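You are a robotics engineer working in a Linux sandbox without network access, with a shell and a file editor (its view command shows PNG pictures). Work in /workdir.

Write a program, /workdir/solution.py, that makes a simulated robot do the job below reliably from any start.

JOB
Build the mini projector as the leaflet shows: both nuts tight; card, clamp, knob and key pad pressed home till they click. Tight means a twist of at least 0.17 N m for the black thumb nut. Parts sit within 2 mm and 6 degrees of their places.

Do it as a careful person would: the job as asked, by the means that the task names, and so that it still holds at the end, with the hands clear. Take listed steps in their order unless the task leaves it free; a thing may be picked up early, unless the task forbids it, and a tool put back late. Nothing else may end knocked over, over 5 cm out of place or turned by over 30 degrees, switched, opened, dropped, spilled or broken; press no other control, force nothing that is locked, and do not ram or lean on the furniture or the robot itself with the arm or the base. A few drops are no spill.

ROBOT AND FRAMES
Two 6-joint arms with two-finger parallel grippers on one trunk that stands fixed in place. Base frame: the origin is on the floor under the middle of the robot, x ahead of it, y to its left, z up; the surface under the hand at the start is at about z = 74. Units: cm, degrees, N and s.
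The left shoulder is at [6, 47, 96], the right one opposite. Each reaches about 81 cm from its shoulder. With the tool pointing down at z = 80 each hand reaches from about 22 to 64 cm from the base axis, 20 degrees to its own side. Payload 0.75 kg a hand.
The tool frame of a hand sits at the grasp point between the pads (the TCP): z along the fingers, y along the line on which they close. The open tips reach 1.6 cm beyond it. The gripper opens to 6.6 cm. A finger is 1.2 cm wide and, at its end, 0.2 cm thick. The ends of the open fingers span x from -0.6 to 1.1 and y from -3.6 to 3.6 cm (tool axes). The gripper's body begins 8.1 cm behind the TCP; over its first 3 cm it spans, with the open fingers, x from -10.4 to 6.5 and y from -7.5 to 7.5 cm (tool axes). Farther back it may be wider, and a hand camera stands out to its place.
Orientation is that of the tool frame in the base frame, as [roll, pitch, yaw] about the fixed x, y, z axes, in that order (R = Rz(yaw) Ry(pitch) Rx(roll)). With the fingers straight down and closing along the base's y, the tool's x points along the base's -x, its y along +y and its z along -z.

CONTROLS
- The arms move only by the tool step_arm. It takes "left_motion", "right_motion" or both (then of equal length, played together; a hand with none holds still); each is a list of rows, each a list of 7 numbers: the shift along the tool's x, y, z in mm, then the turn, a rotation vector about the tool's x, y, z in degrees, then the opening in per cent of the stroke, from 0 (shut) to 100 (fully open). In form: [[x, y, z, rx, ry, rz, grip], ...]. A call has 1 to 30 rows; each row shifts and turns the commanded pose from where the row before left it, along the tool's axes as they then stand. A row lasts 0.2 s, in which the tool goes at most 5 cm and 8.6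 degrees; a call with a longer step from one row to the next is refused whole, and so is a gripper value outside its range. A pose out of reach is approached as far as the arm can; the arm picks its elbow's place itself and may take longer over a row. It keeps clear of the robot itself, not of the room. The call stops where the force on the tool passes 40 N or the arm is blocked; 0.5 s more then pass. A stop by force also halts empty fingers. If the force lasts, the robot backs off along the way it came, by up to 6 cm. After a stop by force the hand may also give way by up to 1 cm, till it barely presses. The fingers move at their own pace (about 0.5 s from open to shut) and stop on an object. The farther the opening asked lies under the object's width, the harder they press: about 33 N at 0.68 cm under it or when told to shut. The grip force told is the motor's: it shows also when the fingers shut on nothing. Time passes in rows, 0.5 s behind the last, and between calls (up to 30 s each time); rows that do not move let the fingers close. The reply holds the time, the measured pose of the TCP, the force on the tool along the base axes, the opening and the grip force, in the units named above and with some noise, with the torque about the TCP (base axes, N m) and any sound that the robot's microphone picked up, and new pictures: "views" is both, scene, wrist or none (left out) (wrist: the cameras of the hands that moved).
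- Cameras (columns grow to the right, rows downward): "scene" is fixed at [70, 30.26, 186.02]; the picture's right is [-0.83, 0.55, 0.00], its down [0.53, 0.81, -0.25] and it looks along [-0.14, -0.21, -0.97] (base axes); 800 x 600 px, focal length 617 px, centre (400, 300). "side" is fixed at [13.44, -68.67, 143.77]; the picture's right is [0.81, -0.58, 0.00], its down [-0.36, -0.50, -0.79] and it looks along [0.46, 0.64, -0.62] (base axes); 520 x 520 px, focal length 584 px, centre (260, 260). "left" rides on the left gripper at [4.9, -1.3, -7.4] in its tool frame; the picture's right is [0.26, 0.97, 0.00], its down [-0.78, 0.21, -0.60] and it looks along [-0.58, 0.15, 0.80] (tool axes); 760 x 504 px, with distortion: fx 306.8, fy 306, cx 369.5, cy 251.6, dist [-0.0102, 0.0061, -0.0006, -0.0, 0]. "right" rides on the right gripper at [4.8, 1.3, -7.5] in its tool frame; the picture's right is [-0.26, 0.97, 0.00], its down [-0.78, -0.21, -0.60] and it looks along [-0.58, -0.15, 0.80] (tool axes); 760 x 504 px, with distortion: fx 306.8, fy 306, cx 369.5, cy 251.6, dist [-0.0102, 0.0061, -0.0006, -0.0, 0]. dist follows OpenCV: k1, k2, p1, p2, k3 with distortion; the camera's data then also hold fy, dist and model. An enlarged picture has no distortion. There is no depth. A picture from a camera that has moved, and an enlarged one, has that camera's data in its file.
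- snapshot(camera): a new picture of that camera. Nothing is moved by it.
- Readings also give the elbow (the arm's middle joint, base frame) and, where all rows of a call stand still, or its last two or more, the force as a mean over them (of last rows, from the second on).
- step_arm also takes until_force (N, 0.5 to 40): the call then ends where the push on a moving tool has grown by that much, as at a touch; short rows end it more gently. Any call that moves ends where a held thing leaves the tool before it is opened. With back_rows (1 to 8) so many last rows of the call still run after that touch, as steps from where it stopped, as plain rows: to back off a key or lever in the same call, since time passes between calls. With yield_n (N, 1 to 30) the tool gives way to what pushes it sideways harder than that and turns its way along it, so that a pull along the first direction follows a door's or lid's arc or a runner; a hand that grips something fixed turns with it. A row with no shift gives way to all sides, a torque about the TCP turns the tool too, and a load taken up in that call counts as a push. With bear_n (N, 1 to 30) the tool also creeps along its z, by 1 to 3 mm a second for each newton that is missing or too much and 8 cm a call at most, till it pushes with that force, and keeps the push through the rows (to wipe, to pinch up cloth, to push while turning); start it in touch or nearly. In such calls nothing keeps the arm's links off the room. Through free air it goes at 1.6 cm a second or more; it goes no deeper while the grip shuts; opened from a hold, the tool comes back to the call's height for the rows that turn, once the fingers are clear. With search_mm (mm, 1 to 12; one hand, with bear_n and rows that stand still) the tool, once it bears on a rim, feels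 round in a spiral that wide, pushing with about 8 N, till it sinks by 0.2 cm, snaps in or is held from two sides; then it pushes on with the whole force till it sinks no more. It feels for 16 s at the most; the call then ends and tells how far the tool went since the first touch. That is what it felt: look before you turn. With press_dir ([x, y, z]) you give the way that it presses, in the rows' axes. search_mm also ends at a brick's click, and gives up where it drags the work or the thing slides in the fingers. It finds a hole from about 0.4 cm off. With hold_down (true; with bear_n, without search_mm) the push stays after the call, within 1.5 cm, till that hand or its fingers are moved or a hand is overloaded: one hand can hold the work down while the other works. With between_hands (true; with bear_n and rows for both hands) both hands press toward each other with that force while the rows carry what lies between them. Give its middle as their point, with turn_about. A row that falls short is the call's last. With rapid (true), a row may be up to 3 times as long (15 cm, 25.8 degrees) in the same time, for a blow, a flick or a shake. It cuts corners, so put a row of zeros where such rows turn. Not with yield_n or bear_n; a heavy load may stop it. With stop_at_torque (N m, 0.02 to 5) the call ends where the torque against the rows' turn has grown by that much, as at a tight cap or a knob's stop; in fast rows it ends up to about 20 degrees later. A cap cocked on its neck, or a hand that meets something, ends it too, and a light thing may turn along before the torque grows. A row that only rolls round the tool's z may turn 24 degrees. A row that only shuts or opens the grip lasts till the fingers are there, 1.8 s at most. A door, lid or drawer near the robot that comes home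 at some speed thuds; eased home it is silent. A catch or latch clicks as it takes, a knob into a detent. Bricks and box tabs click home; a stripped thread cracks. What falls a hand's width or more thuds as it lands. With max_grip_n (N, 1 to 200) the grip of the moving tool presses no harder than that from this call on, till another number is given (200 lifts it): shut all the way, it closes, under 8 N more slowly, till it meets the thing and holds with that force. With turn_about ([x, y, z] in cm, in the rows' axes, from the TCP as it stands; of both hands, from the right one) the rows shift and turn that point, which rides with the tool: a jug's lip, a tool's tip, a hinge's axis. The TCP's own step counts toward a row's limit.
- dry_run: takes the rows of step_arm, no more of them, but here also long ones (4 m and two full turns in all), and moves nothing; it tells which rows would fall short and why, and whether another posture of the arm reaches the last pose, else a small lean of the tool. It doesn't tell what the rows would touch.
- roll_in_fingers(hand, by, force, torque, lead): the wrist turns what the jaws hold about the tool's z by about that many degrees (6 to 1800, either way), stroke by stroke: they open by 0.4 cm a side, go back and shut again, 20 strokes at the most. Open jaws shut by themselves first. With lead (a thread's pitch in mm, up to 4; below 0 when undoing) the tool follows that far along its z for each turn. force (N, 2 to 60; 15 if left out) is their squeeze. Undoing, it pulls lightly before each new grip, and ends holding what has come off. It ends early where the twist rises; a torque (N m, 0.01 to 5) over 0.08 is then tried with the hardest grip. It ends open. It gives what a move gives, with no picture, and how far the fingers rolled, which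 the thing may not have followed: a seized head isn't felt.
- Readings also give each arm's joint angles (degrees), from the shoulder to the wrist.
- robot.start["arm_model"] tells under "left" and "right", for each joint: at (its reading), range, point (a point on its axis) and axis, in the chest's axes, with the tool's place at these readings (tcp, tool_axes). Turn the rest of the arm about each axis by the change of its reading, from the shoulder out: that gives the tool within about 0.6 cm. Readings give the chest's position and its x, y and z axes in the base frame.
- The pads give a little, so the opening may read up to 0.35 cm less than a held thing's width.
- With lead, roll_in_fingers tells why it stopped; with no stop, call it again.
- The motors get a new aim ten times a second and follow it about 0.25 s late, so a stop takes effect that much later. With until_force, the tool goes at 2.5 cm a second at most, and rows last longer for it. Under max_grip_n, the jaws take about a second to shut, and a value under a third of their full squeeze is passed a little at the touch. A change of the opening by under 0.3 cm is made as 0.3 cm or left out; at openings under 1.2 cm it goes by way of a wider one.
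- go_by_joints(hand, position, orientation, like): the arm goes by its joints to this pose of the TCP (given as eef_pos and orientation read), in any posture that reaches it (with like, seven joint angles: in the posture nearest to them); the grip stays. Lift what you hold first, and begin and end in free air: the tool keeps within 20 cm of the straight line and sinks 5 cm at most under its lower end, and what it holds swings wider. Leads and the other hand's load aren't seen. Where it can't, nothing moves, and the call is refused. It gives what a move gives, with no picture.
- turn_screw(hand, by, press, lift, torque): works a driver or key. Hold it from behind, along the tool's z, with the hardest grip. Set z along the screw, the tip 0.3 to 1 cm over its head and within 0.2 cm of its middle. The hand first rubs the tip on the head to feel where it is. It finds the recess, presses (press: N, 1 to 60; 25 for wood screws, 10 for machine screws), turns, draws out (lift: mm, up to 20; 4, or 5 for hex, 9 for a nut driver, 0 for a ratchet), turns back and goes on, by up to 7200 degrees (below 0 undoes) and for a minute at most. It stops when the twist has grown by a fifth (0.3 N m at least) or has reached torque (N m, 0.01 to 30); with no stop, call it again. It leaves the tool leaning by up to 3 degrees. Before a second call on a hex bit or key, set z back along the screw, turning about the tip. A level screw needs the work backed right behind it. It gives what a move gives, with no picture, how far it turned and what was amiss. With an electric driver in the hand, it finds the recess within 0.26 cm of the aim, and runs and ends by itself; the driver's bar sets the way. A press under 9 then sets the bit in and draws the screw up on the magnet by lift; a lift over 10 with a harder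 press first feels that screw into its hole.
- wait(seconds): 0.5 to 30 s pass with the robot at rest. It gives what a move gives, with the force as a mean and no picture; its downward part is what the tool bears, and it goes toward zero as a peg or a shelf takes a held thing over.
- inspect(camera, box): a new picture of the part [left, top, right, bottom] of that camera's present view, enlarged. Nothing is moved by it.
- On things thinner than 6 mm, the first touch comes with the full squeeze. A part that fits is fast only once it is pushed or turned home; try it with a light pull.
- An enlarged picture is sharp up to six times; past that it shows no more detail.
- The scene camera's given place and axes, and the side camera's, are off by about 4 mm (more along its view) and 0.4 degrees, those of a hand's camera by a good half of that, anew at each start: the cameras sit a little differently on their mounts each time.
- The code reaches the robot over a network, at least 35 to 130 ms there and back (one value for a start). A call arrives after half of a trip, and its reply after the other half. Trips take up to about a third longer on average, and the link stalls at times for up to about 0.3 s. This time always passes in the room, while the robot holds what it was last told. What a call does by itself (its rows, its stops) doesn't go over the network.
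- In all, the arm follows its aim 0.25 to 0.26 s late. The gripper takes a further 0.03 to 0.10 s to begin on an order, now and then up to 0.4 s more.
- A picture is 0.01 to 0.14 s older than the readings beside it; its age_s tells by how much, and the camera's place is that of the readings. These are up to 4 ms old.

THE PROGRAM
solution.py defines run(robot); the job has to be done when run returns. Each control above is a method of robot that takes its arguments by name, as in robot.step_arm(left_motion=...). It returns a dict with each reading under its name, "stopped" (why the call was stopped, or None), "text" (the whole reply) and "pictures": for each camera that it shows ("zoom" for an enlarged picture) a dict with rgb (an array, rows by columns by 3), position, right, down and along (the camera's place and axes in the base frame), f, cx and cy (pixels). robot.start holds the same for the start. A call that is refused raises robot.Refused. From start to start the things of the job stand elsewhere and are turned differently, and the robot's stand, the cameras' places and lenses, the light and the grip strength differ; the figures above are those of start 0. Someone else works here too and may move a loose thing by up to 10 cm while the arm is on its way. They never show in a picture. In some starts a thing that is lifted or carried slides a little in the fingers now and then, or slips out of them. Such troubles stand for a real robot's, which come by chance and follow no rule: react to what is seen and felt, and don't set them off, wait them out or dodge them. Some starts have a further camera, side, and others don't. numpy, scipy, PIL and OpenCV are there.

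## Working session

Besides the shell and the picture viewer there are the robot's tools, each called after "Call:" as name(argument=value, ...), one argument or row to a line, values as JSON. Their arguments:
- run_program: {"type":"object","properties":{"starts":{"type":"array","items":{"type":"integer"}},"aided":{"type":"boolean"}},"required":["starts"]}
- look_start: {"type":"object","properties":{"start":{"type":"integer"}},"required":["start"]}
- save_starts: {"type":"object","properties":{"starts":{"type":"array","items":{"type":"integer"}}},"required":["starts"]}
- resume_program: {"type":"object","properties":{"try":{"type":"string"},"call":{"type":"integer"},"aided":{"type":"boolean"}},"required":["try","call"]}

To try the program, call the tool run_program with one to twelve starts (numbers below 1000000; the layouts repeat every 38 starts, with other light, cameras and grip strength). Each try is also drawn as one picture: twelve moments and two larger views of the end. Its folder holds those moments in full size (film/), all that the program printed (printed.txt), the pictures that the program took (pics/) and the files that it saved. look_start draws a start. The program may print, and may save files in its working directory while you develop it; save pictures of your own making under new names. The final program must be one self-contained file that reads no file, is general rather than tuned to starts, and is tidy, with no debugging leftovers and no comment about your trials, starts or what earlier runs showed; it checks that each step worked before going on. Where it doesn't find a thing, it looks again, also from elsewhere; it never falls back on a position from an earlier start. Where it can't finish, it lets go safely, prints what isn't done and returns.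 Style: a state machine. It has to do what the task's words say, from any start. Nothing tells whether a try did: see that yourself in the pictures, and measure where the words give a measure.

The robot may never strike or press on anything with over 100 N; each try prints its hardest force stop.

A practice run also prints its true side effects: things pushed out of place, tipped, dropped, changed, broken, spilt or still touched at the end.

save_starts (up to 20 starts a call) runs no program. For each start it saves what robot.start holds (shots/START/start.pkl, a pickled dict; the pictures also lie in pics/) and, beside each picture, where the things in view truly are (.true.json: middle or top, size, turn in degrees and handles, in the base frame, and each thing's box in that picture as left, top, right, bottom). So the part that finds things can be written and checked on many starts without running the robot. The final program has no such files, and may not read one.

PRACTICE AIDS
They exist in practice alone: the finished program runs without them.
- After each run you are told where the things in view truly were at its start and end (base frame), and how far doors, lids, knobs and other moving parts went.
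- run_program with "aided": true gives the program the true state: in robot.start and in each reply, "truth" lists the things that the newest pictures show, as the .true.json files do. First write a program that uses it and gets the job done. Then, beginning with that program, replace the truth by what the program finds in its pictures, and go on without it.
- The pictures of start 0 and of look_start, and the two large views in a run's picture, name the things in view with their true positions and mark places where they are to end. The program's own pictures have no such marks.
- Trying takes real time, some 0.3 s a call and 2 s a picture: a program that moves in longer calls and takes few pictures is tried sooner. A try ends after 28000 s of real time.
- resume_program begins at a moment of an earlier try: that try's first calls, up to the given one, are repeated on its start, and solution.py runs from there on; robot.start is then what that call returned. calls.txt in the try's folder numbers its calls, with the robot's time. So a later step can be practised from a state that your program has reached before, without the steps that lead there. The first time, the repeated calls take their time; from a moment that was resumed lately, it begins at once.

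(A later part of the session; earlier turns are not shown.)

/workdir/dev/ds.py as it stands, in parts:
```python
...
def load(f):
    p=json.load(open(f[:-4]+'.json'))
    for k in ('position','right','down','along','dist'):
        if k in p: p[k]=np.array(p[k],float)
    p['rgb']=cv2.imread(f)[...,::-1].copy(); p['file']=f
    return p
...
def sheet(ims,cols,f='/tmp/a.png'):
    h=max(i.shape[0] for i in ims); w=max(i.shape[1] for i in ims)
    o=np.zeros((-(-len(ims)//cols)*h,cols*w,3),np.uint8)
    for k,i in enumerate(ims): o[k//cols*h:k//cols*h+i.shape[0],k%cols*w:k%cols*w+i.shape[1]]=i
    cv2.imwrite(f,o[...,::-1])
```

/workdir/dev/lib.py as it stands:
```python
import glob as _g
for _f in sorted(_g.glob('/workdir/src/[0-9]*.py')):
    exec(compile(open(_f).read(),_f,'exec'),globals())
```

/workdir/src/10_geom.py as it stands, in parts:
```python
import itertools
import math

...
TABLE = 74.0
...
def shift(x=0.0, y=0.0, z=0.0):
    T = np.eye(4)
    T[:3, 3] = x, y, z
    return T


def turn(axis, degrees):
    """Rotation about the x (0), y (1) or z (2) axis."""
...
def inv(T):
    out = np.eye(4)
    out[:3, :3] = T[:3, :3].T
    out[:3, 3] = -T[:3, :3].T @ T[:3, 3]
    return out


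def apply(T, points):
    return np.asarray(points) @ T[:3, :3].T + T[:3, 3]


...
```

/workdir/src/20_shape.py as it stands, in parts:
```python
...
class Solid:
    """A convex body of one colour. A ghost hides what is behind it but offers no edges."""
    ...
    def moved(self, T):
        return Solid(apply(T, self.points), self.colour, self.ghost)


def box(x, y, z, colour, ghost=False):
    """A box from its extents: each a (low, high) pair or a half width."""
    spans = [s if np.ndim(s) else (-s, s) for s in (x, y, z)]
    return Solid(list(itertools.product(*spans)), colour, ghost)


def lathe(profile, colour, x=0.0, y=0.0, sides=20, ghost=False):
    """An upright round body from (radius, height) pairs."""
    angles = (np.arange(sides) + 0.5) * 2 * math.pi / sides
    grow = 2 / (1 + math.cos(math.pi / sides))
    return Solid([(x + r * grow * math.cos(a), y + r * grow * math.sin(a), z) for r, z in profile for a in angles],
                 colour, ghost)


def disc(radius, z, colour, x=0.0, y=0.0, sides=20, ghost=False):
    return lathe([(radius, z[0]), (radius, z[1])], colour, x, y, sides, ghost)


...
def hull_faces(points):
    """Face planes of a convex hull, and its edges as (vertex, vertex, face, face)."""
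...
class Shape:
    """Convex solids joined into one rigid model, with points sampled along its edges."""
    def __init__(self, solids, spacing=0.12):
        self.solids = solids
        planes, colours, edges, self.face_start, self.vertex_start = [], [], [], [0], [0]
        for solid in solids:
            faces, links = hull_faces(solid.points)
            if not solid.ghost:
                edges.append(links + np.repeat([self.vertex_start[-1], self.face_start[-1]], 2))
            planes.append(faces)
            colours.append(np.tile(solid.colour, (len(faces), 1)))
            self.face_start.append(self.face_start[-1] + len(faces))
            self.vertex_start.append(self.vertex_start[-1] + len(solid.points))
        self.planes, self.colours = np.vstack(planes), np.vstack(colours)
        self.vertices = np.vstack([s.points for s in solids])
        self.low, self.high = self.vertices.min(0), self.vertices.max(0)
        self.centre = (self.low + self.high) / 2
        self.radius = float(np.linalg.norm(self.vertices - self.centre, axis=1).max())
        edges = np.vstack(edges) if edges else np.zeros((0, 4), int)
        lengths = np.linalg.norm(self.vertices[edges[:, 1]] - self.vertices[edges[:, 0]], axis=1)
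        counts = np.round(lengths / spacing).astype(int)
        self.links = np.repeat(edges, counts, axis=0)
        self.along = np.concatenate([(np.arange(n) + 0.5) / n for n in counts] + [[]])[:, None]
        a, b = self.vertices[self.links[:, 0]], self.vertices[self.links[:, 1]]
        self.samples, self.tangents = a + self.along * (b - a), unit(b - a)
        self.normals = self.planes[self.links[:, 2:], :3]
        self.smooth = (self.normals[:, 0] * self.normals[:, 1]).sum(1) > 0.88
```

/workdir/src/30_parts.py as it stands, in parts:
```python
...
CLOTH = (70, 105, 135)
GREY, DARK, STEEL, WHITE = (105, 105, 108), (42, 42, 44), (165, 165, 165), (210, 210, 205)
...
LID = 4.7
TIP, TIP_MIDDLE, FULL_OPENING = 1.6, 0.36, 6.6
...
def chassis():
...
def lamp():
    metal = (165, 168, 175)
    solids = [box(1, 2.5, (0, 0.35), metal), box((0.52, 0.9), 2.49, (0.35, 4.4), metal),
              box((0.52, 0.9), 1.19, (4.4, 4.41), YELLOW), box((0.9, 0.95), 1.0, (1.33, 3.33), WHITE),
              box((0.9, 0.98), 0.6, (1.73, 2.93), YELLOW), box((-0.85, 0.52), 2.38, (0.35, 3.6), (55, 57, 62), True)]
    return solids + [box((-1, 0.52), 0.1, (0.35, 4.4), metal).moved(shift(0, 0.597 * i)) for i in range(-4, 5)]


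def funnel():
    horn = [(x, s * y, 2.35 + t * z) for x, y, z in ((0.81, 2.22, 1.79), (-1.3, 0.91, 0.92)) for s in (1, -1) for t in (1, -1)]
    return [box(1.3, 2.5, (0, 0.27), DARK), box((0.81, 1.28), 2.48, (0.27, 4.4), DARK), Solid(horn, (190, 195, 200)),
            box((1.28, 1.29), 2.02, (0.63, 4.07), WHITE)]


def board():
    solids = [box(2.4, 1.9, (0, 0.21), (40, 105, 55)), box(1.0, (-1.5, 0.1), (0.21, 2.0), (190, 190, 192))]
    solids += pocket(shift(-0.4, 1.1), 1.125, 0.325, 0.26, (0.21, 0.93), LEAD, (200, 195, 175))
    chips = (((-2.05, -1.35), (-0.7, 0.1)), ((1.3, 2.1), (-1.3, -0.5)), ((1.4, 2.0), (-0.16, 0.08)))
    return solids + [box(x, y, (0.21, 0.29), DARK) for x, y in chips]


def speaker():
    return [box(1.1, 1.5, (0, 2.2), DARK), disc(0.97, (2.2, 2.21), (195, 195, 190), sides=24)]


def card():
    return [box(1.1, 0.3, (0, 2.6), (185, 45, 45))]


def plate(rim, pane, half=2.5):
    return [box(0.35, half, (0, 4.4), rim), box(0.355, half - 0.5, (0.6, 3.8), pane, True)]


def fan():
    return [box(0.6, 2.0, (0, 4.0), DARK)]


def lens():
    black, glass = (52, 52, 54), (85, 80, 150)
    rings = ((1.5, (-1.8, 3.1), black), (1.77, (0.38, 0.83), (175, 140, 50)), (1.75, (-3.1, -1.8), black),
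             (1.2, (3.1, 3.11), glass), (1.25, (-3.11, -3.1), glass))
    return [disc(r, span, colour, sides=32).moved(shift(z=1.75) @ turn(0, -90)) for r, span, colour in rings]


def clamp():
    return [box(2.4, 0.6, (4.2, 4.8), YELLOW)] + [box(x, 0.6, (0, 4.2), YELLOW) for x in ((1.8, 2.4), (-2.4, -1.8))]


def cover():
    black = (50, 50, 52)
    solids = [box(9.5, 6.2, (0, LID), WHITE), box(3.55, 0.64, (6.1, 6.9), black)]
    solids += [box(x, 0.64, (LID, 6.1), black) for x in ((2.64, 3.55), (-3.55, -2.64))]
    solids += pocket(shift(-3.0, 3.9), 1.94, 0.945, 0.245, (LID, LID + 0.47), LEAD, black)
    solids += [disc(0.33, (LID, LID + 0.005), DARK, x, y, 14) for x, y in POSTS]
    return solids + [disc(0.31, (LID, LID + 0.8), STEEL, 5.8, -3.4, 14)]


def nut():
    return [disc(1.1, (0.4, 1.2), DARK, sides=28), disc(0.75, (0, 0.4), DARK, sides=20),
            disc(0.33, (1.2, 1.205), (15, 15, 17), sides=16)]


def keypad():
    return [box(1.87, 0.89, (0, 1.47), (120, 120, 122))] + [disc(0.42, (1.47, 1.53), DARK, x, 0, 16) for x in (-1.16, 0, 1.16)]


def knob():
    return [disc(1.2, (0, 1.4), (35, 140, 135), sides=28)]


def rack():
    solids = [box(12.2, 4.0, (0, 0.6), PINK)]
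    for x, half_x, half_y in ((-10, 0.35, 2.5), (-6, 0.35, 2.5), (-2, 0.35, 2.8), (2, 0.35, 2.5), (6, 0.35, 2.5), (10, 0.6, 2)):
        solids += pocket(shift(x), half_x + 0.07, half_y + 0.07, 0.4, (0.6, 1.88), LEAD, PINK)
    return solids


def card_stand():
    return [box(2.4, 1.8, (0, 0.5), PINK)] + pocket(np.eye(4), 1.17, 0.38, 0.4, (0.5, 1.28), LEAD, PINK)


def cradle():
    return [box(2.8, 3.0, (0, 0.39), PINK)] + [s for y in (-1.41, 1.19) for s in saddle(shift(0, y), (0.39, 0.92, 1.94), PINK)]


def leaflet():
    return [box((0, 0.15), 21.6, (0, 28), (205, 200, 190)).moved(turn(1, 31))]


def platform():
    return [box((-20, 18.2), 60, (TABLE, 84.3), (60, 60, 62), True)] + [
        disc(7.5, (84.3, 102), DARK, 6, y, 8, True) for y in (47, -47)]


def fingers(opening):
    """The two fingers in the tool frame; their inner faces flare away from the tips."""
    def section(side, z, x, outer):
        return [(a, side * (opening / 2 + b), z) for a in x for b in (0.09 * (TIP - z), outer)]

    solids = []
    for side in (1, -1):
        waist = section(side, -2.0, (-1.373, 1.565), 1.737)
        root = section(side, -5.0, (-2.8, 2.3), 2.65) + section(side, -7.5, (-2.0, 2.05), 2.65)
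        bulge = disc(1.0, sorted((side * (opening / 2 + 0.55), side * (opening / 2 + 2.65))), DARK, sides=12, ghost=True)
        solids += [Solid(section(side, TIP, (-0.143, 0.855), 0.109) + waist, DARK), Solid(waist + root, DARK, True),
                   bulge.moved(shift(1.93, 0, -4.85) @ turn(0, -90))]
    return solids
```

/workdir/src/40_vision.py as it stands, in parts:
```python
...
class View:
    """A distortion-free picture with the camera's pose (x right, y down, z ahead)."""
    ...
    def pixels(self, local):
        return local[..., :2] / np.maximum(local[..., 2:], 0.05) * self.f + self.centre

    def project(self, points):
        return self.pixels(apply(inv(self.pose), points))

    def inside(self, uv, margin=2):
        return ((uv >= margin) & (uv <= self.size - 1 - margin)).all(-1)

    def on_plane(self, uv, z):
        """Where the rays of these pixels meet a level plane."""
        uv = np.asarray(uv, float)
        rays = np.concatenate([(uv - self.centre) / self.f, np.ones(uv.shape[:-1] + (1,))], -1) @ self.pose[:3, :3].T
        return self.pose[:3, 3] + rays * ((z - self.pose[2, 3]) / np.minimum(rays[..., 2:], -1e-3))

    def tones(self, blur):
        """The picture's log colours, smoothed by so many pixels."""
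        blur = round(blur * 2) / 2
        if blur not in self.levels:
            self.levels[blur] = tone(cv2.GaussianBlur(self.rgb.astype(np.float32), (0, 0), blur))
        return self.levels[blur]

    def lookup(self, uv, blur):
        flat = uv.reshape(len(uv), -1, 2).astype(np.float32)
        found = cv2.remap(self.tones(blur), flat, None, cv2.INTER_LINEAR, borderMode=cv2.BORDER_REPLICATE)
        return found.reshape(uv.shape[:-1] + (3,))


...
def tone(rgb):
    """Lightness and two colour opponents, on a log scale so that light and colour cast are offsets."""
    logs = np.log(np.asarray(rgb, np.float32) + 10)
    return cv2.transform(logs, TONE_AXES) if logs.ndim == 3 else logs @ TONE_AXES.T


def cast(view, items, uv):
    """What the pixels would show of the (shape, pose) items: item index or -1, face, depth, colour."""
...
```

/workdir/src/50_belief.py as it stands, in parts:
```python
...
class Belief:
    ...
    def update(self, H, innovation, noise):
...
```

Call:
run_program(
  starts=[1,3,7,21,31,26],
  aided=true,
)

```text
start 1: the program ran to its end; ended at 28 s after 32 calls; force stops 0; side effects: none; picture: runs/014_start1/film.png
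truly, at the start (base frame, cm): projector chassis middle [31.9, 19.1, 77.5], turned -86.0 degrees; finned lamp block middle [59.6, 47.8, 76.2], turned 2.0 degrees; reflector funnel middle [32.0, 58.1, 76.2], turned 31.0 degrees; grooved lens plate middle [40.5, 52.4, 76.8], turned -85.0 degrees; orange heat filter middle [41.2, 44.4, 76.8], turned -85.0 degrees; blue picture panel middle [40.2, 56.4, 76.8], turned -85.0 degrees; grooved lens plate middle [41.5, 40.4, 76.8], turned -85.0 degrees; green framed mirror middle [40.9, 48.4, 76.8], turned -85.0 degrees; cooling fan middle [47.4, 19.0, 76.0], turned -84.0 degrees; green main board middle [52.0, 6.2, 75.0], turned -17.0 degrees; speaker middle [47.7, 29.9, 75.1], turned -27.0 degrees; projector lens middle [21.8, 0.9, 75.8], turned 134.0 degrees; white projector cover middle [49.2, -12.0, 77.4], turned 93.0 degrees; red driver card middle [31.5, 40.7, 75.8], turned -101.0 degrees; yellow lens clamp middle [21.0, 16.7, 74.6], turned 89.0 degrees; black thumb nut middle [20.1, 8.7, 74.6], turned -101.0 degrees
truly, at the end (base frame, cm): projector chassis middle [31.9, 19.1, 77.5], turned -86.0 degrees; finned lamp block middle [59.6, 47.8, 76.2], turned 2.0 degrees; reflector funnel middle [32.0, 58.1, 76.2], turned 31.0 degrees; grooved lens plate middle [40.5, 52.4, 76.8], turned -85.0 degrees; orange heat filter middle [41.2, 44.4, 76.8], turned -85.0 degrees; blue picture panel middle [40.2, 56.4, 76.8], turned -85.0 degrees; grooved lens plate middle [41.5, 40.4, 76.8], turned -85.0 degrees; green framed mirror middle [40.9, 48.4, 76.8], turned -85.0 degrees; cooling fan middle [47.4, 19.0, 76.0], turned -84.0 degrees; green main board middle [52.0, 6.2, 75.0], turned -17.0 degrees; speaker middle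 [47.7, 29.9, 75.1], turned -27.0 degrees; projector lens middle [21.8, 0.9, 75.8], turned 134.0 degrees; white projector cover middle [49.2, -12.0, 77.4], turned 93.0 degrees; red driver card middle [31.5, 40.7, 75.8], turned -101.0 degrees; yellow lens clamp middle [21.0, 16.7, 74.6], turned 89.0 degrees; black thumb nut middle [20.1, 8.7, 74.6], turned -101.0 degrees

start 3: the program ran to its end; ended at 26 s after 32 calls; force stops 0; side effects: none; picture: runs/014_start3/film.png
truly, at the start (base frame, cm): projector chassis middle [40.0, 13.0, 77.5], turned -90.0 degrees; finned lamp block middle [30.2, 39.0, 76.2], turned 110.0 degrees; reflector funnel middle [51.9, 22.8, 76.2], turned -88.0 degrees; grooved lens plate middle [47.2, 46.4, 76.8], turned -90.0 degrees; orange heat filter middle [47.1, 38.4, 76.8], turned -90.0 degrees; blue picture panel middle [47.2, 50.4, 76.8], turned -90.0 degrees; grooved lens plate middle [47.1, 34.4, 76.8], turned -90.0 degrees; green framed mirror middle [47.1, 42.4, 76.8], turned -90.0 degrees; cooling fan middle [55.9, 45.1, 76.0], turned -89.0 degrees; green main board middle [31.3, 30.4, 75.0], turned 98.0 degrees; speaker middle [28.3, 18.0, 75.1], turned -9.0 degrees; projector lens middle [52.9, 12.0, 75.8], turned -76.0 degrees; white projector cover middle [47.3, -21.4, 77.4], turned 151.0 degrees; red driver card middle [24.7, 30.6, 75.8], turned -110.0 degrees; yellow lens clamp middle [25.0, 9.2, 74.6], turned -76.0 degrees; black thumb nut middle [50.9, -2.2, 74.6], turned -64.0 degrees
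truly, at the end (base frame, cm): projector chassis middle [40.0, 13.0, 77.5], turned -90.0 degrees; finned lamp block middle [30.2, 39.0, 76.2], turned 110.0 degrees; reflector funnel middle [51.9, 22.8, 76.2], turned -88.0 degrees; grooved lens plate middle [47.2, 46.4, 76.8], turned -90.0 degrees; orange heat filter middle [47.1, 38.4, 76.8], turned -90.0 degrees; blue picture panel middle [47.2, 50.4, 76.8], turned -90.0 degrees; grooved lens plate middle [47.1, 34.4, 76.8], turned -90.0 degrees; green framed mirror middle [47.1, 42.4, 76.8], turned -90.0 degrees; cooling fan middle [55.9, 45.1, 76.0], turned -89.0 degrees; green main board middle [31.3, 30.4, 75.0], turned 98.0 degrees; speaker middle [28.3, 18.0, 75.1], turned -9.0 degrees; projector lens middle [52.9, 12.0, 75.8], turned -76.0 degrees; white projector cover middle [47.3, -21.4, 77.4], turned 151.0 degrees; red driver card middle [24.7, 30.6, 75.8], turned -110.0 degrees; yellow lens clamp middle [25.0, 9.2, 74.6], turned -76.0 degrees; black thumb nut middle [50.9, -2.2, 74.6], turned -64.0 degrees

start 7: the program ran to its end; ended at 27 s after 32 calls; force stops 0; side effects: none; picture: runs/014_start7/film.png
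truly, at the start (base frame, cm): projector chassis middle [53.7, 12.5, 77.5], turned -1.0 degrees; finned lamp block middle [35.7, 15.5, 76.2], turned 61.0 degrees; reflector funnel middle [39.2, 40.7, 76.2], turned -81.0 degrees; grooved lens plate middle [61.5, 39.4, 76.8], turned -106.0 degrees; orange heat filter middle [59.3, 31.8, 76.8], turned -106.0 degrees; blue picture panel middle [62.7, 43.3, 76.8], turned -106.0 degrees; grooved lens plate middle [58.1, 27.9, 76.8], turned -106.0 degrees; green framed mirror middle [60.4, 35.6, 76.8], turned -106.0 degrees; cooling fan middle [46.6, 57.1, 76.0], turned -99.0 degrees; green main board middle [69.6, 11.9, 75.0], turned 61.0 degrees; speaker middle [39.9, 51.6, 75.1], turned -67.0 degrees; projector lens middle [48.2, -21.5, 75.8], turned -141.0 degrees; white projector cover middle [65.1, -32.2, 77.4], turned 163.0 degrees; red driver card middle [46.1, 28.9, 75.8], turned -89.0 degrees; yellow lens clamp middle [61.9, -1.2, 74.6], turned -121.0 degrees; black thumb nut middle [55.7, 2.1, 74.6], turned 111.0 degrees
truly, at the end (base frame, cm): projector chassis middle [53.7, 12.5, 77.5], turned -1.0 degrees; finned lamp block middle [35.7, 15.5, 76.2], turned 61.0 degrees; reflector funnel middle [39.2, 40.7, 76.2], turned -81.0 degrees; grooved lens plate middle [61.5, 39.4, 76.8], turned -106.0 degrees; orange heat filter middle [59.3, 31.8, 76.8], turned -106.0 degrees; blue picture panel middle [62.7, 43.3, 76.8], turned -106.0 degrees; grooved lens plate middle [58.1, 27.9, 76.8], turned -106.0 degrees; green framed mirror middle [60.4, 35.6, 76.8], turned -106.0 degrees; cooling fan middle [46.6, 57.1, 76.0], turned -99.0 degrees; green main board middle [69.6, 11.9, 75.0], turned 61.0 degrees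; speaker middle [39.9, 51.6, 75.1], turned -67.0 degrees; projector lens middle [48.2, -21.5, 75.8], turned -141.0 degrees; white projector cover middle [65.1, -32.2, 77.4], turned 163.0 degrees; red driver card middle [46.1, 28.9, 75.8], turned -89.0 degrees; yellow lens clamp middle [61.9, -1.2, 74.6], turned -121.0 degrees; black thumb nut middle [55.7, 2.1, 74.6], turned 111.0 degrees

start 21: the program ran to its end; ended at 26 s after 32 calls; force stops 0; side effects: none; picture: runs/014_start21/film.png
truly, at the start (base frame, cm): projector chassis middle [29.5, 13.7, 77.5], turned -4.0 degrees; finned lamp block middle [37.7, 53.8, 76.2], turned -1.0 degrees; reflector funnel middle [49.2, 41.4, 76.2], turned -142.0 degrees; grooved lens plate middle [36.2, 40.5, 76.8], turned -90.0 degrees; orange heat filter middle [36.2, 32.5, 76.8], turned -90.0 degrees; blue picture panel middle [36.2, 44.5, 76.8], turned -90.0 degrees; grooved lens plate middle [36.3, 28.5, 76.8], turned -90.0 degrees; green framed mirror middle [36.2, 36.5, 76.8], turned -90.0 degrees; cooling fan middle [28.2, 46.4, 76.0], turned 102.0 degrees; green main board middle [47.7, 18.3, 75.0], turned 8.0 degrees; speaker middle [55.8, 46.6, 75.1], turned -88.0 degrees; projector lens middle [30.1, -10.5, 76.5], turned -90.0 degrees; white projector cover middle [47.8, -14.1, 77.4], turned -86.0 degrees; red driver card middle [25.9, 27.1, 75.8], turned -87.0 degrees; yellow lens clamp middle [20.7, -13.4, 74.6], turned 103.0 degrees; black thumb nut middle [50.6, -35.1, 74.6], turned 154.0 degrees
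truly, at the end (base frame, cm): projector chassis middle [29.5, 13.7, 77.5], turned -4.0 degrees; finned lamp block middle [37.7, 53.8, 76.2], turned -1.0 degrees; reflector funnel middle [49.2, 41.4, 76.2], turned -142.0 degrees; grooved lens plate middle [36.2, 40.5, 76.8], turned -90.0 degrees; orange heat filter middle [36.2, 32.5, 76.8], turned -90.0 degrees; blue picture panel middle [36.2, 44.5, 76.8], turned -90.0 degrees; grooved lens plate middle [36.3, 28.5, 76.8], turned -90.0 degrees; green framed mirror middle [36.2, 36.5, 76.8], turned -90.0 degrees; cooling fan middle [28.2, 46.4, 76.0], turned 102.0 degrees; green main board middle [47.7, 18.3, 75.0], turned 8.0 degrees; speaker middle [55.8, 46.6, 75.1], turned -88.0 degrees; projector lens middle [30.1, -10.5, 76.5], turned -90.0 degrees; white projector cover middle [47.8, -14.1, 77.4], turned -86.0 degrees; red driver card middle [25.9, 27.1, 75.8], turned -87.0 degrees; yellow lens clamp middle [20.7, -13.4, 74.6], turned 103.0 degrees; black thumb nut middle [50.6, -35.1, 74.6], turned 154.0 degrees

start 31: the program ran to its end; ended at 25 s after 32 calls; force stops 0; side effects: none; picture: runs/014_start31/film.png
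truly, at the start (base frame, cm): projector chassis middle [36.0, 14.3, 77.5], turned 175.0 degrees; finned lamp block middle [30.5, 44.3, 76.2], turned 50.0 degrees; reflector funnel middle [63.8, 41.7, 76.2], turned -163.0 degrees; grooved lens plate middle [47.5, 44.3, 76.8], turned -88.0 degrees; orange heat filter middle [47.8, 36.3, 76.8], turned -88.0 degrees; blue picture panel middle [47.4, 48.3, 76.8], turned -88.0 degrees; grooved lens plate middle [48.0, 32.3, 76.8], turned -88.0 degrees; green framed mirror middle [47.7, 40.3, 76.8], turned -88.0 degrees; cooling fan middle [23.9, 35.2, 76.0], turned -119.0 degrees; green main board middle [59.6, 52.0, 75.0], turned -6.0 degrees; speaker middle [51.5, 19.8, 75.1], turned 14.0 degrees; projector lens middle [53.7, -2.5, 75.8], turned 165.0 degrees; white projector cover middle [62.0, -22.2, 77.4], turned -105.0 degrees; red driver card middle [26.7, 28.0, 75.8], turned -94.0 degrees; yellow lens clamp middle [36.0, -34.5, 74.6], turned -76.0 degrees; black thumb nut middle [42.9, -20.8, 74.6], turned 42.0 degrees
truly, at the end (base frame, cm): projector chassis middle [36.0, 14.3, 77.5], turned 175.0 degrees; finned lamp block middle [30.5, 44.3, 76.2], turned 50.0 degrees; reflector funnel middle [63.8, 41.7, 76.2], turned -163.0 degrees; grooved lens plate middle [47.5, 44.3, 76.8], turned -88.0 degrees; orange heat filter middle [47.8, 36.3, 76.8], turned -88.0 degrees; blue picture panel middle [47.4, 48.3, 76.8], turned -88.0 degrees; grooved lens plate middle [48.0, 32.3, 76.8], turned -88.0 degrees; green framed mirror middle [47.7, 40.3, 76.8], turned -88.0 degrees; cooling fan middle [23.9, 35.2, 76.0], turned -119.0 degrees; green main board middle [59.6, 52.0, 75.0], turned -6.0 degrees; speaker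 middle [51.5, 19.8, 75.1], turned 14.0 degrees; projector lens middle [53.7, -2.5, 75.8], turned 165.0 degrees; white projector cover middle [62.0, -22.2, 77.4], turned -105.0 degrees; red driver card middle [26.7, 28.0, 75.8], turned -94.0 degrees; yellow lens clamp middle [36.0, -34.5, 74.6], turned -76.0 degrees; black thumb nut middle [42.9, -20.8, 74.6], turned 42.0 degrees

start 26: the program ran to its end; ended at 28 s after 32 calls; force stops 0; side effects: none; picture: runs/014_start26/film.png
truly, at the start (base frame, cm): projector chassis middle [43.8, 2.0, 77.5], turned 94.0 degrees; finned lamp block middle [53.0, 33.7, 76.2], turned -37.0 degrees; reflector funnel middle [28.1, -2.6, 76.2], turned -163.0 degrees; grooved lens plate middle [43.2, 42.0, 76.8], turned -86.0 degrees; orange heat filter middle [43.7, 34.0, 76.8], turned -86.0 degrees; blue picture panel middle [43.0, 45.9, 76.8], turned -86.0 degrees; grooved lens plate middle [44.0, 30.0, 76.8], turned -86.0 degrees; green framed mirror middle [43.5, 38.0, 76.8], turned -86.0 degrees; cooling fan middle [26.5, 53.5, 76.0], turned 175.0 degrees; green main board middle [21.0, 36.5, 75.0], turned -34.0 degrees; speaker middle [48.6, 18.8, 75.1], turned -53.0 degrees; projector lens middle [21.0, 14.1, 75.8], turned -7.0 degrees; white projector cover middle [45.9, -21.2, 77.4], turned -82.0 degrees; red driver card middle [32.9, 17.6, 75.8], turned -125.0 degrees; yellow lens clamp middle [26.5, 5.5, 74.6], turned -117.0 degrees; black thumb nut middle [32.9, -20.2, 74.6], turned -99.0 degrees
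truly, at the end (base frame, cm): projector chassis middle [43.8, 2.0, 77.5], turned 94.0 degrees; finned lamp block middle [53.0, 33.7, 76.2], turned -37.0 degrees; reflector funnel middle [28.1, -2.6, 76.2], turned -163.0 degrees; grooved lens plate middle [43.2, 42.0, 76.8], turned -86.0 degrees; orange heat filter middle [43.7, 34.0, 76.8], turned -86.0 degrees; blue picture panel middle [43.0, 45.9, 76.8], turned -86.0 degrees; grooved lens plate middle [44.0, 30.0, 76.8], turned -86.0 degrees; green framed mirror middle [43.5, 38.0, 76.8], turned -86.0 degrees; cooling fan middle [26.5, 53.5, 76.0], turned 175.0 degrees; green main board middle [21.0, 36.5, 75.0], turned -34.0 degrees; speaker middle [48.6, 18.8, 75.1], turned -53.0 degrees; projector lens middle [21.0, 14.1, 75.8], turned -7.0 degrees; white projector cover middle [45.9, -21.2, 77.4], turned -82.0 degrees; red driver card middle [32.9, 17.6, 75.8], turned -125.0 degrees; yellow lens clamp middle [26.5, 5.5, 74.6], turned -117.0 degrees; black thumb nut middle [32.9, -20.2, 74.6], turned -99.0 degrees
```

```bash
cd /workdir; for s in 1 3 7 21 31 26; do cp -r runs/014_start$s data/survey_start$s; rm -rf data/survey_start$s/film*; done; ls data/survey_start1/pics | grep png | tr '\n' ' '; cat > /tmp/t.py <<'E'
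import sys; sys.path.insert(0,'/workdir/dev')
from dbg import *
ims=[]
for s in (1,3,7,21,31,26):
    fs=sorted(glob.glob(f'/workdir/data/survey_start{s}/pics/*zoom.png')); P=[load(f) for f in fs]
    if s==1: print([(p['f'],p['cx'],p['cy']) for p in P[:6]])
    M=np.vstack([np.hstack([p['rgb'] for p in P[4*j:4*j+4]]) for j in range(4)])
    ims.append(cv2.resize(M,(500,375),interpolation=cv2.INTER_AREA))
for s in (1,3,7):
    fs=sorted(glob.glob(f'/workdir/data/survey_start{s}/pics/*zoom.png')); ims.append(cv2.resize(load(fs[-1 if s!=1 else 17])['rgb'],(500,333),interpolation=cv2.INTER_AREA))
sheet(ims,3)
E
python /tmp/t.py
```

```text
000_left.png 000_right.png 000_scene.png 000_side.png 004_zoom.png 005_zoom.png 006_zoom.png 007_zoom.png 008_zoom.png 009_zoom.png 010_zoom.png 011_zoom.png 012_zoom.png 013_zoom.png 014_zoom.png 015_zoom.png 016_zoom.png 017_zoom.png 018_zoom.png 019_zoom.png 021_zoom.png 024_zoom.png 028_zoom.png 030_zoom.png 034_zoom.png [(3297.0, 1600.0, 1200.0), (3297.0, 800.0, 1200.0), (3297.0, 0.0, 1200.0), (3297.0, -800.0, 1200.0), (3297.0, 1600.0, 600.0), (3297.0, 800.0, 600.0)]
```

View /tmp/a.png

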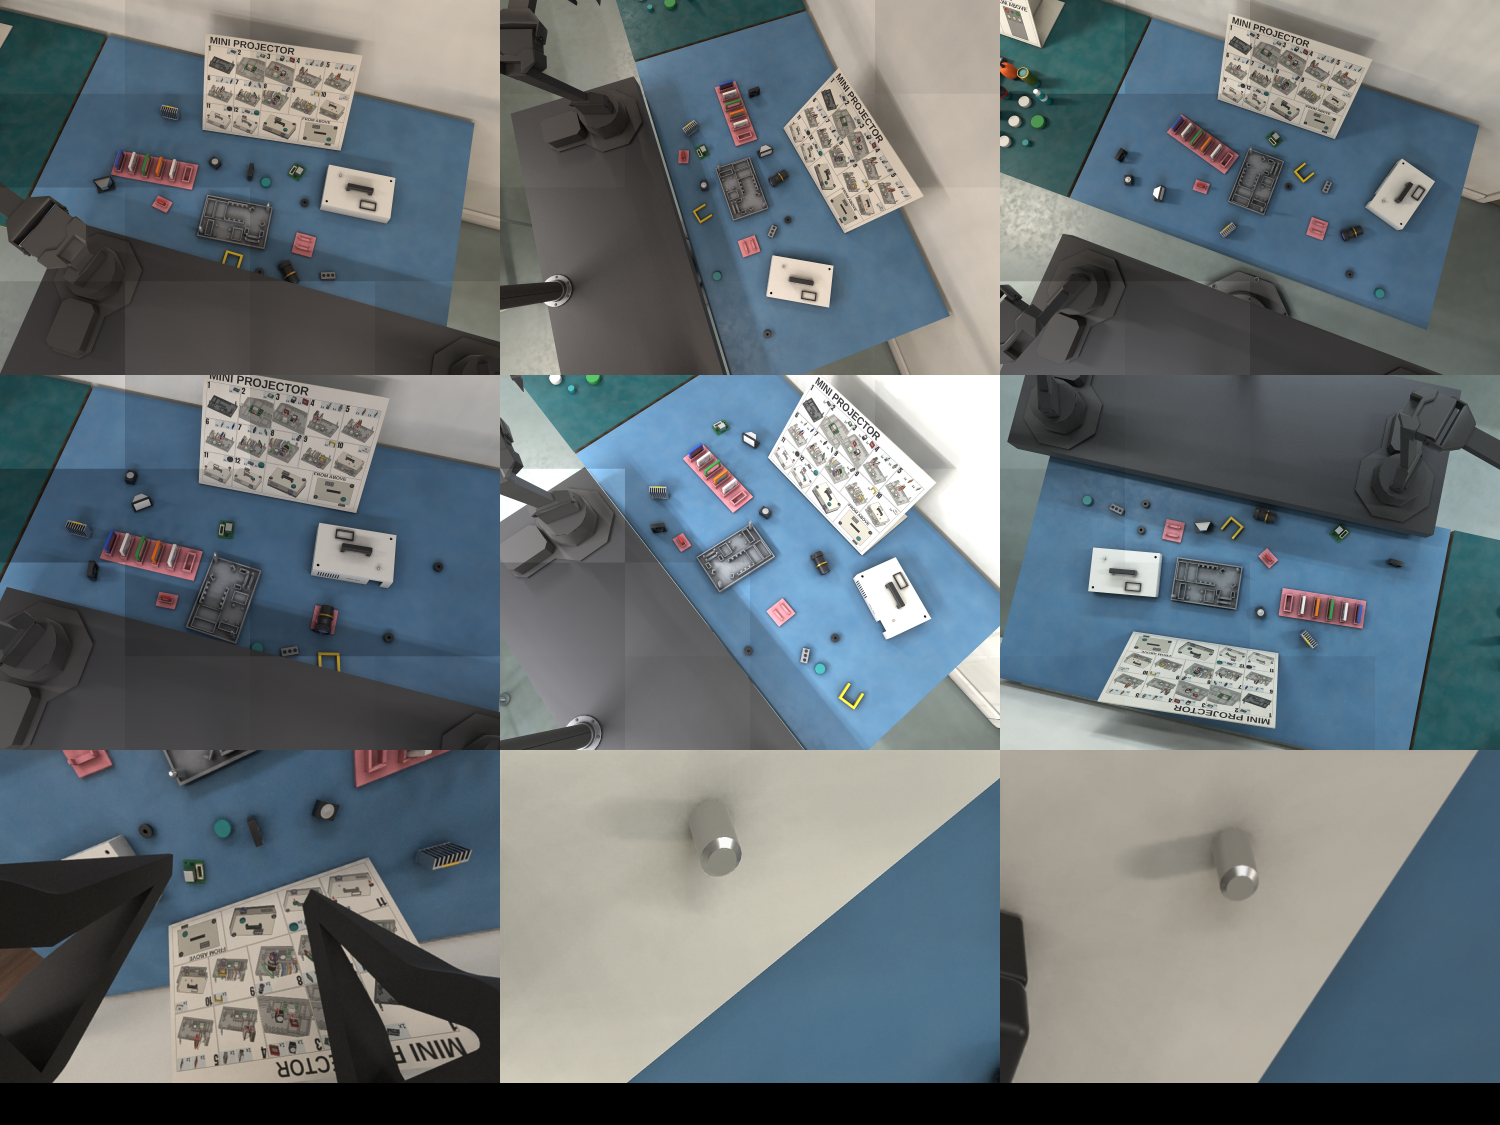

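```bash
cd /workdir; python - <<'E'
import re
p='src/20_shape.py'; s=open(p).read()
s=s.replace('''        planes, colours, edges, self.face_start, self.vertex_start = [], [], [], [0], [0]
        for solid in solids:
            faces, links = hull_faces(solid.points)
''','''        planes, colours, edges, wire, self.face_start, self.vertex_start = [], [], [], [], [0], [0]
        for solid in solids:
            faces, links = hull_faces(solid.points)
            wire += [np.linspace(a, b, 2 + int(np.linalg.norm(b - a) / (4 * spacing))) for a, b in solid.points[links[:, :2]]]
''')
s=s.replace('''        self.low, self.high = self.vertices.min(0)''','''        self.wire = np.unique(np.vstack(wire).round(2), axis=0)
        self.low, self.high = self.vertices.min(0)''')
s+='''
    def distance(self, points, far):
        """The least distance of these points from the shape, below zero inside it, and far at the most."""
        points = points[((points > self.low - far) & (points < self.high + far)).all(1)]
        if not len(points):
            return far
        return min(far, float(np.maximum.reduceat(self.planes[:, :3] @ points.T + self.planes[:, 3:], self.face_start[:-1]).min()))


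def clearance(shape, pose, items, far=1.0):
    """How close a posed shape comes to the (shape, pose) items."""
    centre = apply(pose, shape.centre)
    for other, place in items:
        if np.linalg.norm(apply(place, other.centre) - centre) < shape.radius + other.radius + far:
            T = inv(place) @ pose
            far = min(far, other.distance(apply(T, shape.wire), max(far, 0)), shape.distance(apply(inv(T), other.wire), max(far, 0)))
    return far
'''
open(p,'w').write(s)
p='src/30_parts.py'; s=open(p).read()
s=s.replace('''def card():
    return [box(1.1, 0.3, (0, 2.6), (185, 45, 45))]


def plate(rim, pane, half=2.5):
    return [box(0.35, half, (0, 4.4), rim), box(0.355, half - 0.5, (0.6, 3.8), pane, True)]


def fan():
    return [box(0.6, 2.0, (0, 4.0), DARK)]
''','''def tile(half_x, half_y, height, radius, colour):
    """An upright slab with rounded corners."""
    arc = [(half_y - radius + radius * math.cos(a), height / 2 - radius + radius * math.sin(a)) for a in np.radians((0, 45, 90))]
    return Solid([(s * half_x, t * y, height / 2 + u * z) for y, z in arc
                  for s, t, u in itertools.product((1, -1), repeat=3)], colour)


def card():
    return [box(1.1, 0.3, (0, 2.6), (175, 42, 42)), box(0.75, 0.305, (0.9, 2.1), (135, 120, 130), True)]


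def plate(rim, pane, half=2.5):
    return [tile(0.35, half, 4.4, 0.2, rim), box(0.355, half - 0.5, (0.55, 3.85), pane, True)]


def fan():
    return [tile(0.6, 2.0, 4.0, 0.3, (52, 52, 52))]
''')
s=s.replace("solids + [disc(0.31, (LID, LID + 0.8), STEEL, 5.8, -3.4, 14)]","solids + [lathe([(0.3, LID), (0.3, LID + 0.8), (0.2, LID + 0.9)], STEEL, 5.8, -3.4, 14)]")
s=s[:s.index('def fingers(')]+'''def fingers(opening, sweep=0.0):
    """The two fingers in the tool frame, with the room they sweep while opening farther."""
    def section(side, z, x, outer):
        return [(a, side * (opening / 2 + b), z) for a in x for b in (0.09 * (TIP - z), outer + sweep / 2)]

    solids = []
    for side in (1, -1):
        waist = section(side, -2.0, (-1.373, 1.565), 1.737)
        root = section(side, -5.0, (-2.8, 2.3), 2.65) + section(side, -7.5, (-2.0, 2.05), 2.65)
        bulge = disc(1.0, sorted((side * (opening / 2 + 0.55), side * (opening / 2 + 2.65))), DARK, sides=12, ghost=True)
        solids += [Solid(section(side, TIP, (-0.143, 0.855), 0.109) + waist, DARK), Solid(waist + root, DARK, True),
                   bulge.moved(shift(1.93, 0, -4.85) @ turn(0, -90))]
    return solids


PALM = Shape([box(*spans, DARK, True) for spans in (((-2.2, 3.0), 7.6, (-10, -7.6)), ((3.0, 7.0), 3.5, (-10, -6.6)),
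                                                    ((-10.4, -2), 4.0, (-13.5, -8.1)), (4, 4, (-23, -10)))], 0.25)
UPPER_LINK = Shape([box((-4, 9), 5, (-4, 34), DARK, True)], 0.5)
FORE_LINK = Shape([box((-3, 33), 4.5, 4, DARK, True)], 0.5)
PLATFORM = Shape(platform(), 0.4)


@functools.lru_cache(maxsize=None)
def jaws(opening, sweep=0.0):
    return Shape(fingers(opening, sweep))


# ---------------------------------------------------------------- the catalogue

HALF_TURN = (np.eye(4), turn(2, 180))
ROUND = tuple(turn(2, angle) for angle in range(0, 360, 30))
SIDES = (np.eye(4), turn(0, 90), turn(0, -90), turn(1, 90), turn(1, -90), turn(0, 180))


class Kind:
    """A sort of thing. Twins are the turns that leave it the same, pinches are (closing axis, middle, width, cost),
    usual counts the sides it is met lying on, and sites are the (kind, pose) places of a holder."""

    def __init__(self, solids, twins=(np.eye(4),), pinches=(), usual=1, sites=(), spacing=0.12):
        self.shape, self.twins, self.pinches, self.usual, self.sites = Shape(solids, spacing), twins, pinches, usual, sites
        self.large, self.rests = self.shape.radius > 8, []
        for side in SIDES[:1] if self.large or sites else SIDES:
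            if not any(np.allclose((side @ twin)[2, :3], rest[2, :3]) for twin in twins for rest in self.rests):
                centre, lowest = apply(side, self.shape.centre), apply(side, self.shape.vertices)[:, 2].min()
                self.rests.append(shift(-centre[0], -centre[1], TABLE - lowest) @ side)


def plate_kind(rim, pane, half=2.5):
    return Kind(plate(rim, pane, half), HALF_TURN, [(1, (0, 0, 3.4), 2 * half, 0), (0, (0, 0, 3.7), 0.7, 0.6),
                                                    (1, (0, 0, 2.2), 2 * half, 1.0), (2, (0, 0, 2.2), 4.4, 1.5)])


def block_pinches(x, y, z, height):
    return [(0, (0, 0, height), x, 0), (1, (0, 0, height), y, 0), (2, (0, 0, z / 2), z, 1.0)]


KINDS = {
    "leaflet": Kind(leaflet(), spacing=0.4),
    "cover": Kind(cover(), pinches=[(1, (0, 0, 6.2), 1.28, 0)]),
    "chassis": Kind(chassis(), pinches=[(1, (-0.3, -0.04, 1.15), 0.815, 0), (0, (-0.3, -0.25, 1.35), 5.6, 0.8)]),
    "rack": Kind(rack(), sites=[(name, shift(x, 0, 0.6)) for name, x in (
        ("blue plate", -10), ("white plate", -6), ("mirror", -2), ("orange plate", 2), ("white plate", 6))]),
    "stand": Kind(card_stand(), HALF_TURN, sites=[("card", shift(z=0.5))]),
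    "cradle": Kind(cradle(), sites=[("lens", shift(z=0.67))]),
    "board": Kind(board(), pinches=[(0, (0, -0.7, 1.0), 2.0, 0), (1, (0, -0.7, 1.3), 1.6, 0.3), (0, (0, -0.7, 0.2), 4.8, 1.5),
                                    (2, (0, -0.7, 1.0), 2.0, 1.5)]),
    "speaker": Kind(speaker(), HALF_TURN, block_pinches(2.2, 3.0, 2.2, 1.3)),
    "card": Kind(card(), HALF_TURN, [(0, (0, 0, 1.8), 2.2, 0), (1, (0, 0, 1.8), 0.6, 0.3), (2, (0, 0, 1.3), 2.6, 1.0)]),
    "funnel": Kind(funnel(), pinches=[(1, (1.0, 0, 3.2), 4.96, 0), (0, (0, 0, 2.5), 2.59, 0.8), (2, (1.0, 0, 2.2), 4.4, 1.5)]),
    "lamp": Kind(lamp(), pinches=[(1, (0, 0, 3.3), 4.98, 0), (0, (-0.05, 0, 3.6), 1.9, 0.4), (2, (0, 0, 2.2), 4.4, 1.5)]),
    "orange plate": plate_kind((225, 130, 50), (115, 115, 105)),
    "white plate": plate_kind((215, 212, 205), (150, 140, 145)),
    "blue plate": plate_kind((55, 85, 175), (65, 45, 55)),
    "mirror": plate_kind((65, 150, 80), (160, 130, 135), 2.8),
    "fan": Kind(fan(), HALF_TURN, [(1, (0, 0, 3.0), 4.0, 0), (0, (0, 0, 3.3), 1.2, 0.5), (2, (0, 0, 2.0), 4.0, 1.0)]),
    "lens": Kind(lens(), pinches=[(0, (0, -1.0, 1.45), 3.0, 0), (0, (0, 1.9, 1.45), 3.0, 0.6)]),
    "clamp": Kind(clamp(), HALF_TURN, [(0, (0, 0, 3.9), 4.8, 0), (1, (0, 0, 4.35), 1.2, 0.4), (2, (0, 0, 4.5), 0.6, 0.8)], usual=2),
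    "nut": Kind(nut(), ROUND, [(0, (0, 0, 0.5), 2.2, 0), (2, (0.7, 0, 0.8), 0.8, 1.5)]),
    "keypad": Kind(keypad(), HALF_TURN, block_pinches(3.74, 1.78, 1.5, 0.75)),
    "knob": Kind(knob(), ROUND, [(0, (0, 0, 0.55), 2.4, 0), (2, (0, 0, 0.7), 1.4, 1.5)]),
}
PAIRS = ("white plate", "nut")
'''
open(p,'w').write(s)
p='src/10_geom.py'; s=open(p).read()
s=s.replace("import itertools\n","import functools\nimport itertools\n"); open(p,'w').write(s)
p='src/40_vision.py'; s=open(p).read()
s=s.replace('''    def tones(self, blur):''','''    def scale_at(self, point):
        """Pixels to the centimetre at this place."""
        return self.f / max(1.0, apply(inv(self.pose), point)[2])

    def shrunk(self, factor):
        rgb = cv2.resize(self.rgb, None, fx=factor, fy=factor, interpolation=cv2.INTER_AREA)
        cx, cy = (self.centre + 0.5) * factor
        return View({"rgb": rgb, "f": self.f * factor, "cx": cx, "cy": cy}, self.pose)

    def tones(self, blur):''')
open(p,'w').write(s)
E
cat > src/45_match.py <<'E'


# ---------------------------------------------------------------- telling things from the cloth and from each other

def off_cloth(view):
    """Each pixel's tone less that of the blue table cloth."""
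    tones = view.tones(0.5)
    blue = (tones[..., 1] < -0.22) & (tones[..., 2] < 0.1 - 0.25 * tones[..., 1])
    return tones - (np.median(tones[blue], axis=0) if blue.mean() > 0.03 else tone(CLOTH))


def squash(departure):
    """Colour departures pressed into the unit ball, with shade counting for little."""
    departure = departure * np.array([0.22, 1, 1], np.float32)
    return departure / np.sqrt((departure ** 2).sum(-1, keepdims=True) + 0.09)


def silhouette(view, items, margin=0):
    mask = np.zeros(view.rgb.shape[:2], np.uint8)
    for shape, pose in items:
        local = apply(inv(view.pose) @ pose, shape.vertices)
        uv = np.clip(view.pixels(local), -2e4, 2e4).astype(np.int32)
        for a, b in zip(shape.vertex_start, shape.vertex_start[1:]):
            if local[a:b, 2].min() > 0.3:
                cv2.fillConvexPoly(mask, cv2.convexHull(uv[a:b]), 1)
    return cv2.dilate(mask, np.ones((2 * margin + 1,) * 2, np.uint8)) > 0


def table_outline(view):
    """The corners, in the base frame, of as much of the table as the view shows."""
    cloth = (np.linalg.norm(off_cloth(view)[..., 1:], axis=2) < 0.16).astype(np.uint8)
    cloth = cv2.morphologyEx(cloth, cv2.MORPH_OPEN, np.ones((7, 7), np.uint8))
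    _, labels, stats, _ = cv2.connectedComponentsWithStats(cloth)
    wide = 1 + np.flatnonzero(stats[1:, 4] >= 0.15 * stats[1:, 4].max(initial=1))
    rows, columns = np.nonzero(np.isin(labels, wide)[::2, ::2])
    points = view.on_plane(2.0 * np.c_[columns, rows], TABLE)[:, :2]
    return points[np.abs(points - (50, 0)).max(1) < 80]


def pixel_grid(low, high):
    return np.stack(np.meshgrid(np.arange(low[0], high[0]), np.arange(low[1], high[1])), -1).astype(float)


class Matcher:
    """Slides drawings of posed shapes over the free part of a view."""

    def __init__(self, view, free):
        self.view, self.pad = view, int(view.size.max() // 3)
        self.seen = squash(off_cloth(view)) * free[..., None]
        signal = np.dstack([2 * self.seen, -1.0 * free]).astype(np.float32)
        self.signal = np.pad(signal, ((self.pad,) * 2, (self.pad,) * 2, (0, 0)))

    def slide(self, parts, pose, reach):
        """The best pose within reach (pixels) and how much of the picture the parts explain there."""
        view, items = self.view, [(shape, pose @ T) for shape, T in parts]
        corners = np.vstack([view.project(apply(T, shape.vertices)) for shape, T in items])
        low = np.maximum(np.floor(corners.min(0)).astype(int), reach - self.pad)
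        high = np.minimum(np.ceil(corners.max(0)).astype(int) + 1, view.size + self.pad - reach)
        if (high <= low).any():
            return 0.0, pose
        grid = pixel_grid(low, high)
        drawing = squash(tone(cast(view, items, grid.reshape(-1, 2))[3]) - tone(CLOTH)).reshape(grid.shape[:2] + (3,))
        drawing = np.dstack([drawing, (drawing ** 2).sum(2)]).astype(np.float32)
        (left, top), (right, bottom) = low + self.pad - reach, high + self.pad + reach
        _, gain, _, step = cv2.minMaxLoc(cv2.matchTemplate(self.signal[top:bottom, left:right], drawing, cv2.TM_CCORR))
        centre = apply(pose, parts[0][0].centre)
        return gain, shift(*view.on_plane(view.project(centre) + step - reach, centre[2]) - centre) @ pose


def likeness(view, shape, pose, others):
    """How well the picture's colours agree with the shape's, from 0 to 1."""
    corners = view.project(apply(pose, shape.vertices))
    uv = np.random.default_rng(0).uniform(corners.min(0), corners.max(0), (900, 2))
    uv = uv[view.inside(uv)]
    owner, _, _, colour = cast(view, [(shape, pose)] + others, uv)
    columns, rows = np.round(uv[owner == 0]).astype(int).T
    if len(rows) < 10:
        return 0.0
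    error = squash(view.departure[rows, columns]) - squash(tone(colour[owner == 0]) - tone(CLOTH))
    return float(np.exp(-(error ** 2).sum(1) / 0.25).mean())
E
python - <<'E'
p='/workdir/src/45_match.py'; s=open(p).read()
a=s.index('def off_cloth'); b=s.index('def squash')
s=s[:a]+s[b:]
s=s.replace('off_cloth(view)','view.departure'); open(p,'w').write(s)
p='/workdir/src/40_vision.py'; s=open(p).read()
s=s.replace('''    def lookup(self, uv, blur):''','''    @functools.cached_property
    def departure(self):
        """Each pixel's tone less that of the blue table cloth."""
        tones = self.tones(0.5)
        some = tones[::3, ::3]
        blue = (some[..., 1] < -0.2) & (some[..., 2] < 0.1 - 0.25 * some[..., 1])
        return tones - (np.median(some[blue], axis=0) if blue.mean() > 0.03 else tone(CLOTH))

    def lookup(self, uv, blur):''')
open(p,'w').write(s)
E
cat > dev/fake.py <<'E'
from dbg import *
class Fake:
    """offline robot: scene snapshots/zooms from a stored mosaic"""
    Refused=RuntimeError
    def __init__(s,n):
        d=f'/workdir/data/survey_start{n}'; L=pickle.load(open(d+'/log.pkl','rb')); s.start=L['start']; s.q=L['q']
        fs=sorted(glob.glob(d+'/pics/*zoom.png')); s.P=P=[load(f) for f in fs]; T=[p['rgb'].astype(np.float32) for p in P[:16]]
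        A=[];b=[]
        for j in range(4):
            for i in range(4):
                k=4*j+i
                for k2,e1,e2 in ((k+1,T[k][:,-2:],T[(k+1)%16][:,:2]) if i<3 else (None,)*3,(k+4,T[k][-2:],T[(k+4)%16][:2]) if j<3 else (None,)*3):
                    if k2: r=np.zeros(16); r[k]=1; r[k2]=-1; A.append(r); b.append(np.log(e2.mean((0,1))/e1.mean((0,1))))
        g=np.exp(np.linalg.lstsq(np.array(A),np.array(b),rcond=None)[0])
        s.M=np.vstack([np.hstack([(T[4*j+i]*g[4*j+i]).clip(0,255).astype(np.uint8) for i in range(4)]) for j in range(4)]); s.n=0
    def inspect(s,camera,box):
        l,t,r,b=box; p=dict(s.P[0]); k=800/(r-l); s.n+=1
        p.update(rgb=cv2.resize(s.M[4*t:4*b,4*l:4*r],(800,int(round((b-t)*k))),interpolation=cv2.INTER_AREA if k<4 else cv2.INTER_LINEAR),f=p['f']/4*k,cx=(400-l)*k,cy=(300-t)*k)
        return dict(pictures=dict(zoom=p))
E
cat > /tmp/t.py <<'E'
import sys,time; sys.path.insert(0,'/workdir/dev'); t=time.time()
from fake import *
print(time.time()-t,{k:(len(v.rests),len(v.shape.wire)) for k,v in KINDS.items()},len(PALM.wire),len(PLATFORM.wire),len(jaws(5.).wire))
ims=[]
for s in (1,3,7,21,31,26):
    v=View(Fake(s).inspect('scene',[0,0,800,600])['pictures']['zoom']); d=np.linalg.norm(v.departure[...,1:],axis=2)
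    im=cv2.applyColorMap((d*400).clip(0,255).astype(np.uint8),cv2.COLORMAP_VIRIDIS)[...,::-1].copy()
    H=cv2.convexHull(table_outline(v).astype(np.float32))[:,0]; cv2.polylines(im,[v.project(np.c_[H,np.full(len(H),74)]).astype(np.int32)],True,(255,0,0),2); print(H.min(0),H.max(0))
    im[silhouette(v,[(PLATFORM,np.eye(4))])]//=2
    ims.append(cv2.resize(im,(500,375),interpolation=cv2.INTER_AREA))
sheet(ims,3)
E
export OMP_NUM_THREADS=1 OPENBLAS_NUM_THREADS=1; python /tmp/t.py
```

```text
1.0239357948303223 {'leaflet': (1, 184), 'cover': (1, 665), 'chassis': (1, 3429), 'rack': (1, 1464), 'stand': (1, 202), 'cradle': (1, 268), 'board': (6, 281), 'speaker': (4, 112), 'card': (4, 80), 'funnel': (6, 288), 'lamp': (6, 756), 'orange plate': (4, 172), 'white plate': (4, 172), 'blue plate': (4, 172), 'mirror': (4, 180), 'fan': (4, 104), 'lens': (6, 704), 'clamp': (4, 156), 'nut': (3, 140), 'keypad': (4, 156), 'knob': (3, 112)} 375 728 494
[ 19.144 -42.042] [81.683 77.009]
[ 17.797 -47.161] [87.795 72.733]
[ 27.405 -51.696] [97.704 68.21 ]
[ 16.774 -50.868] [82.645 68.771]
[ 17.607 -46.675] [87.338 73.413]
[ 13.282 -51.949] [83.468 69.378]
```

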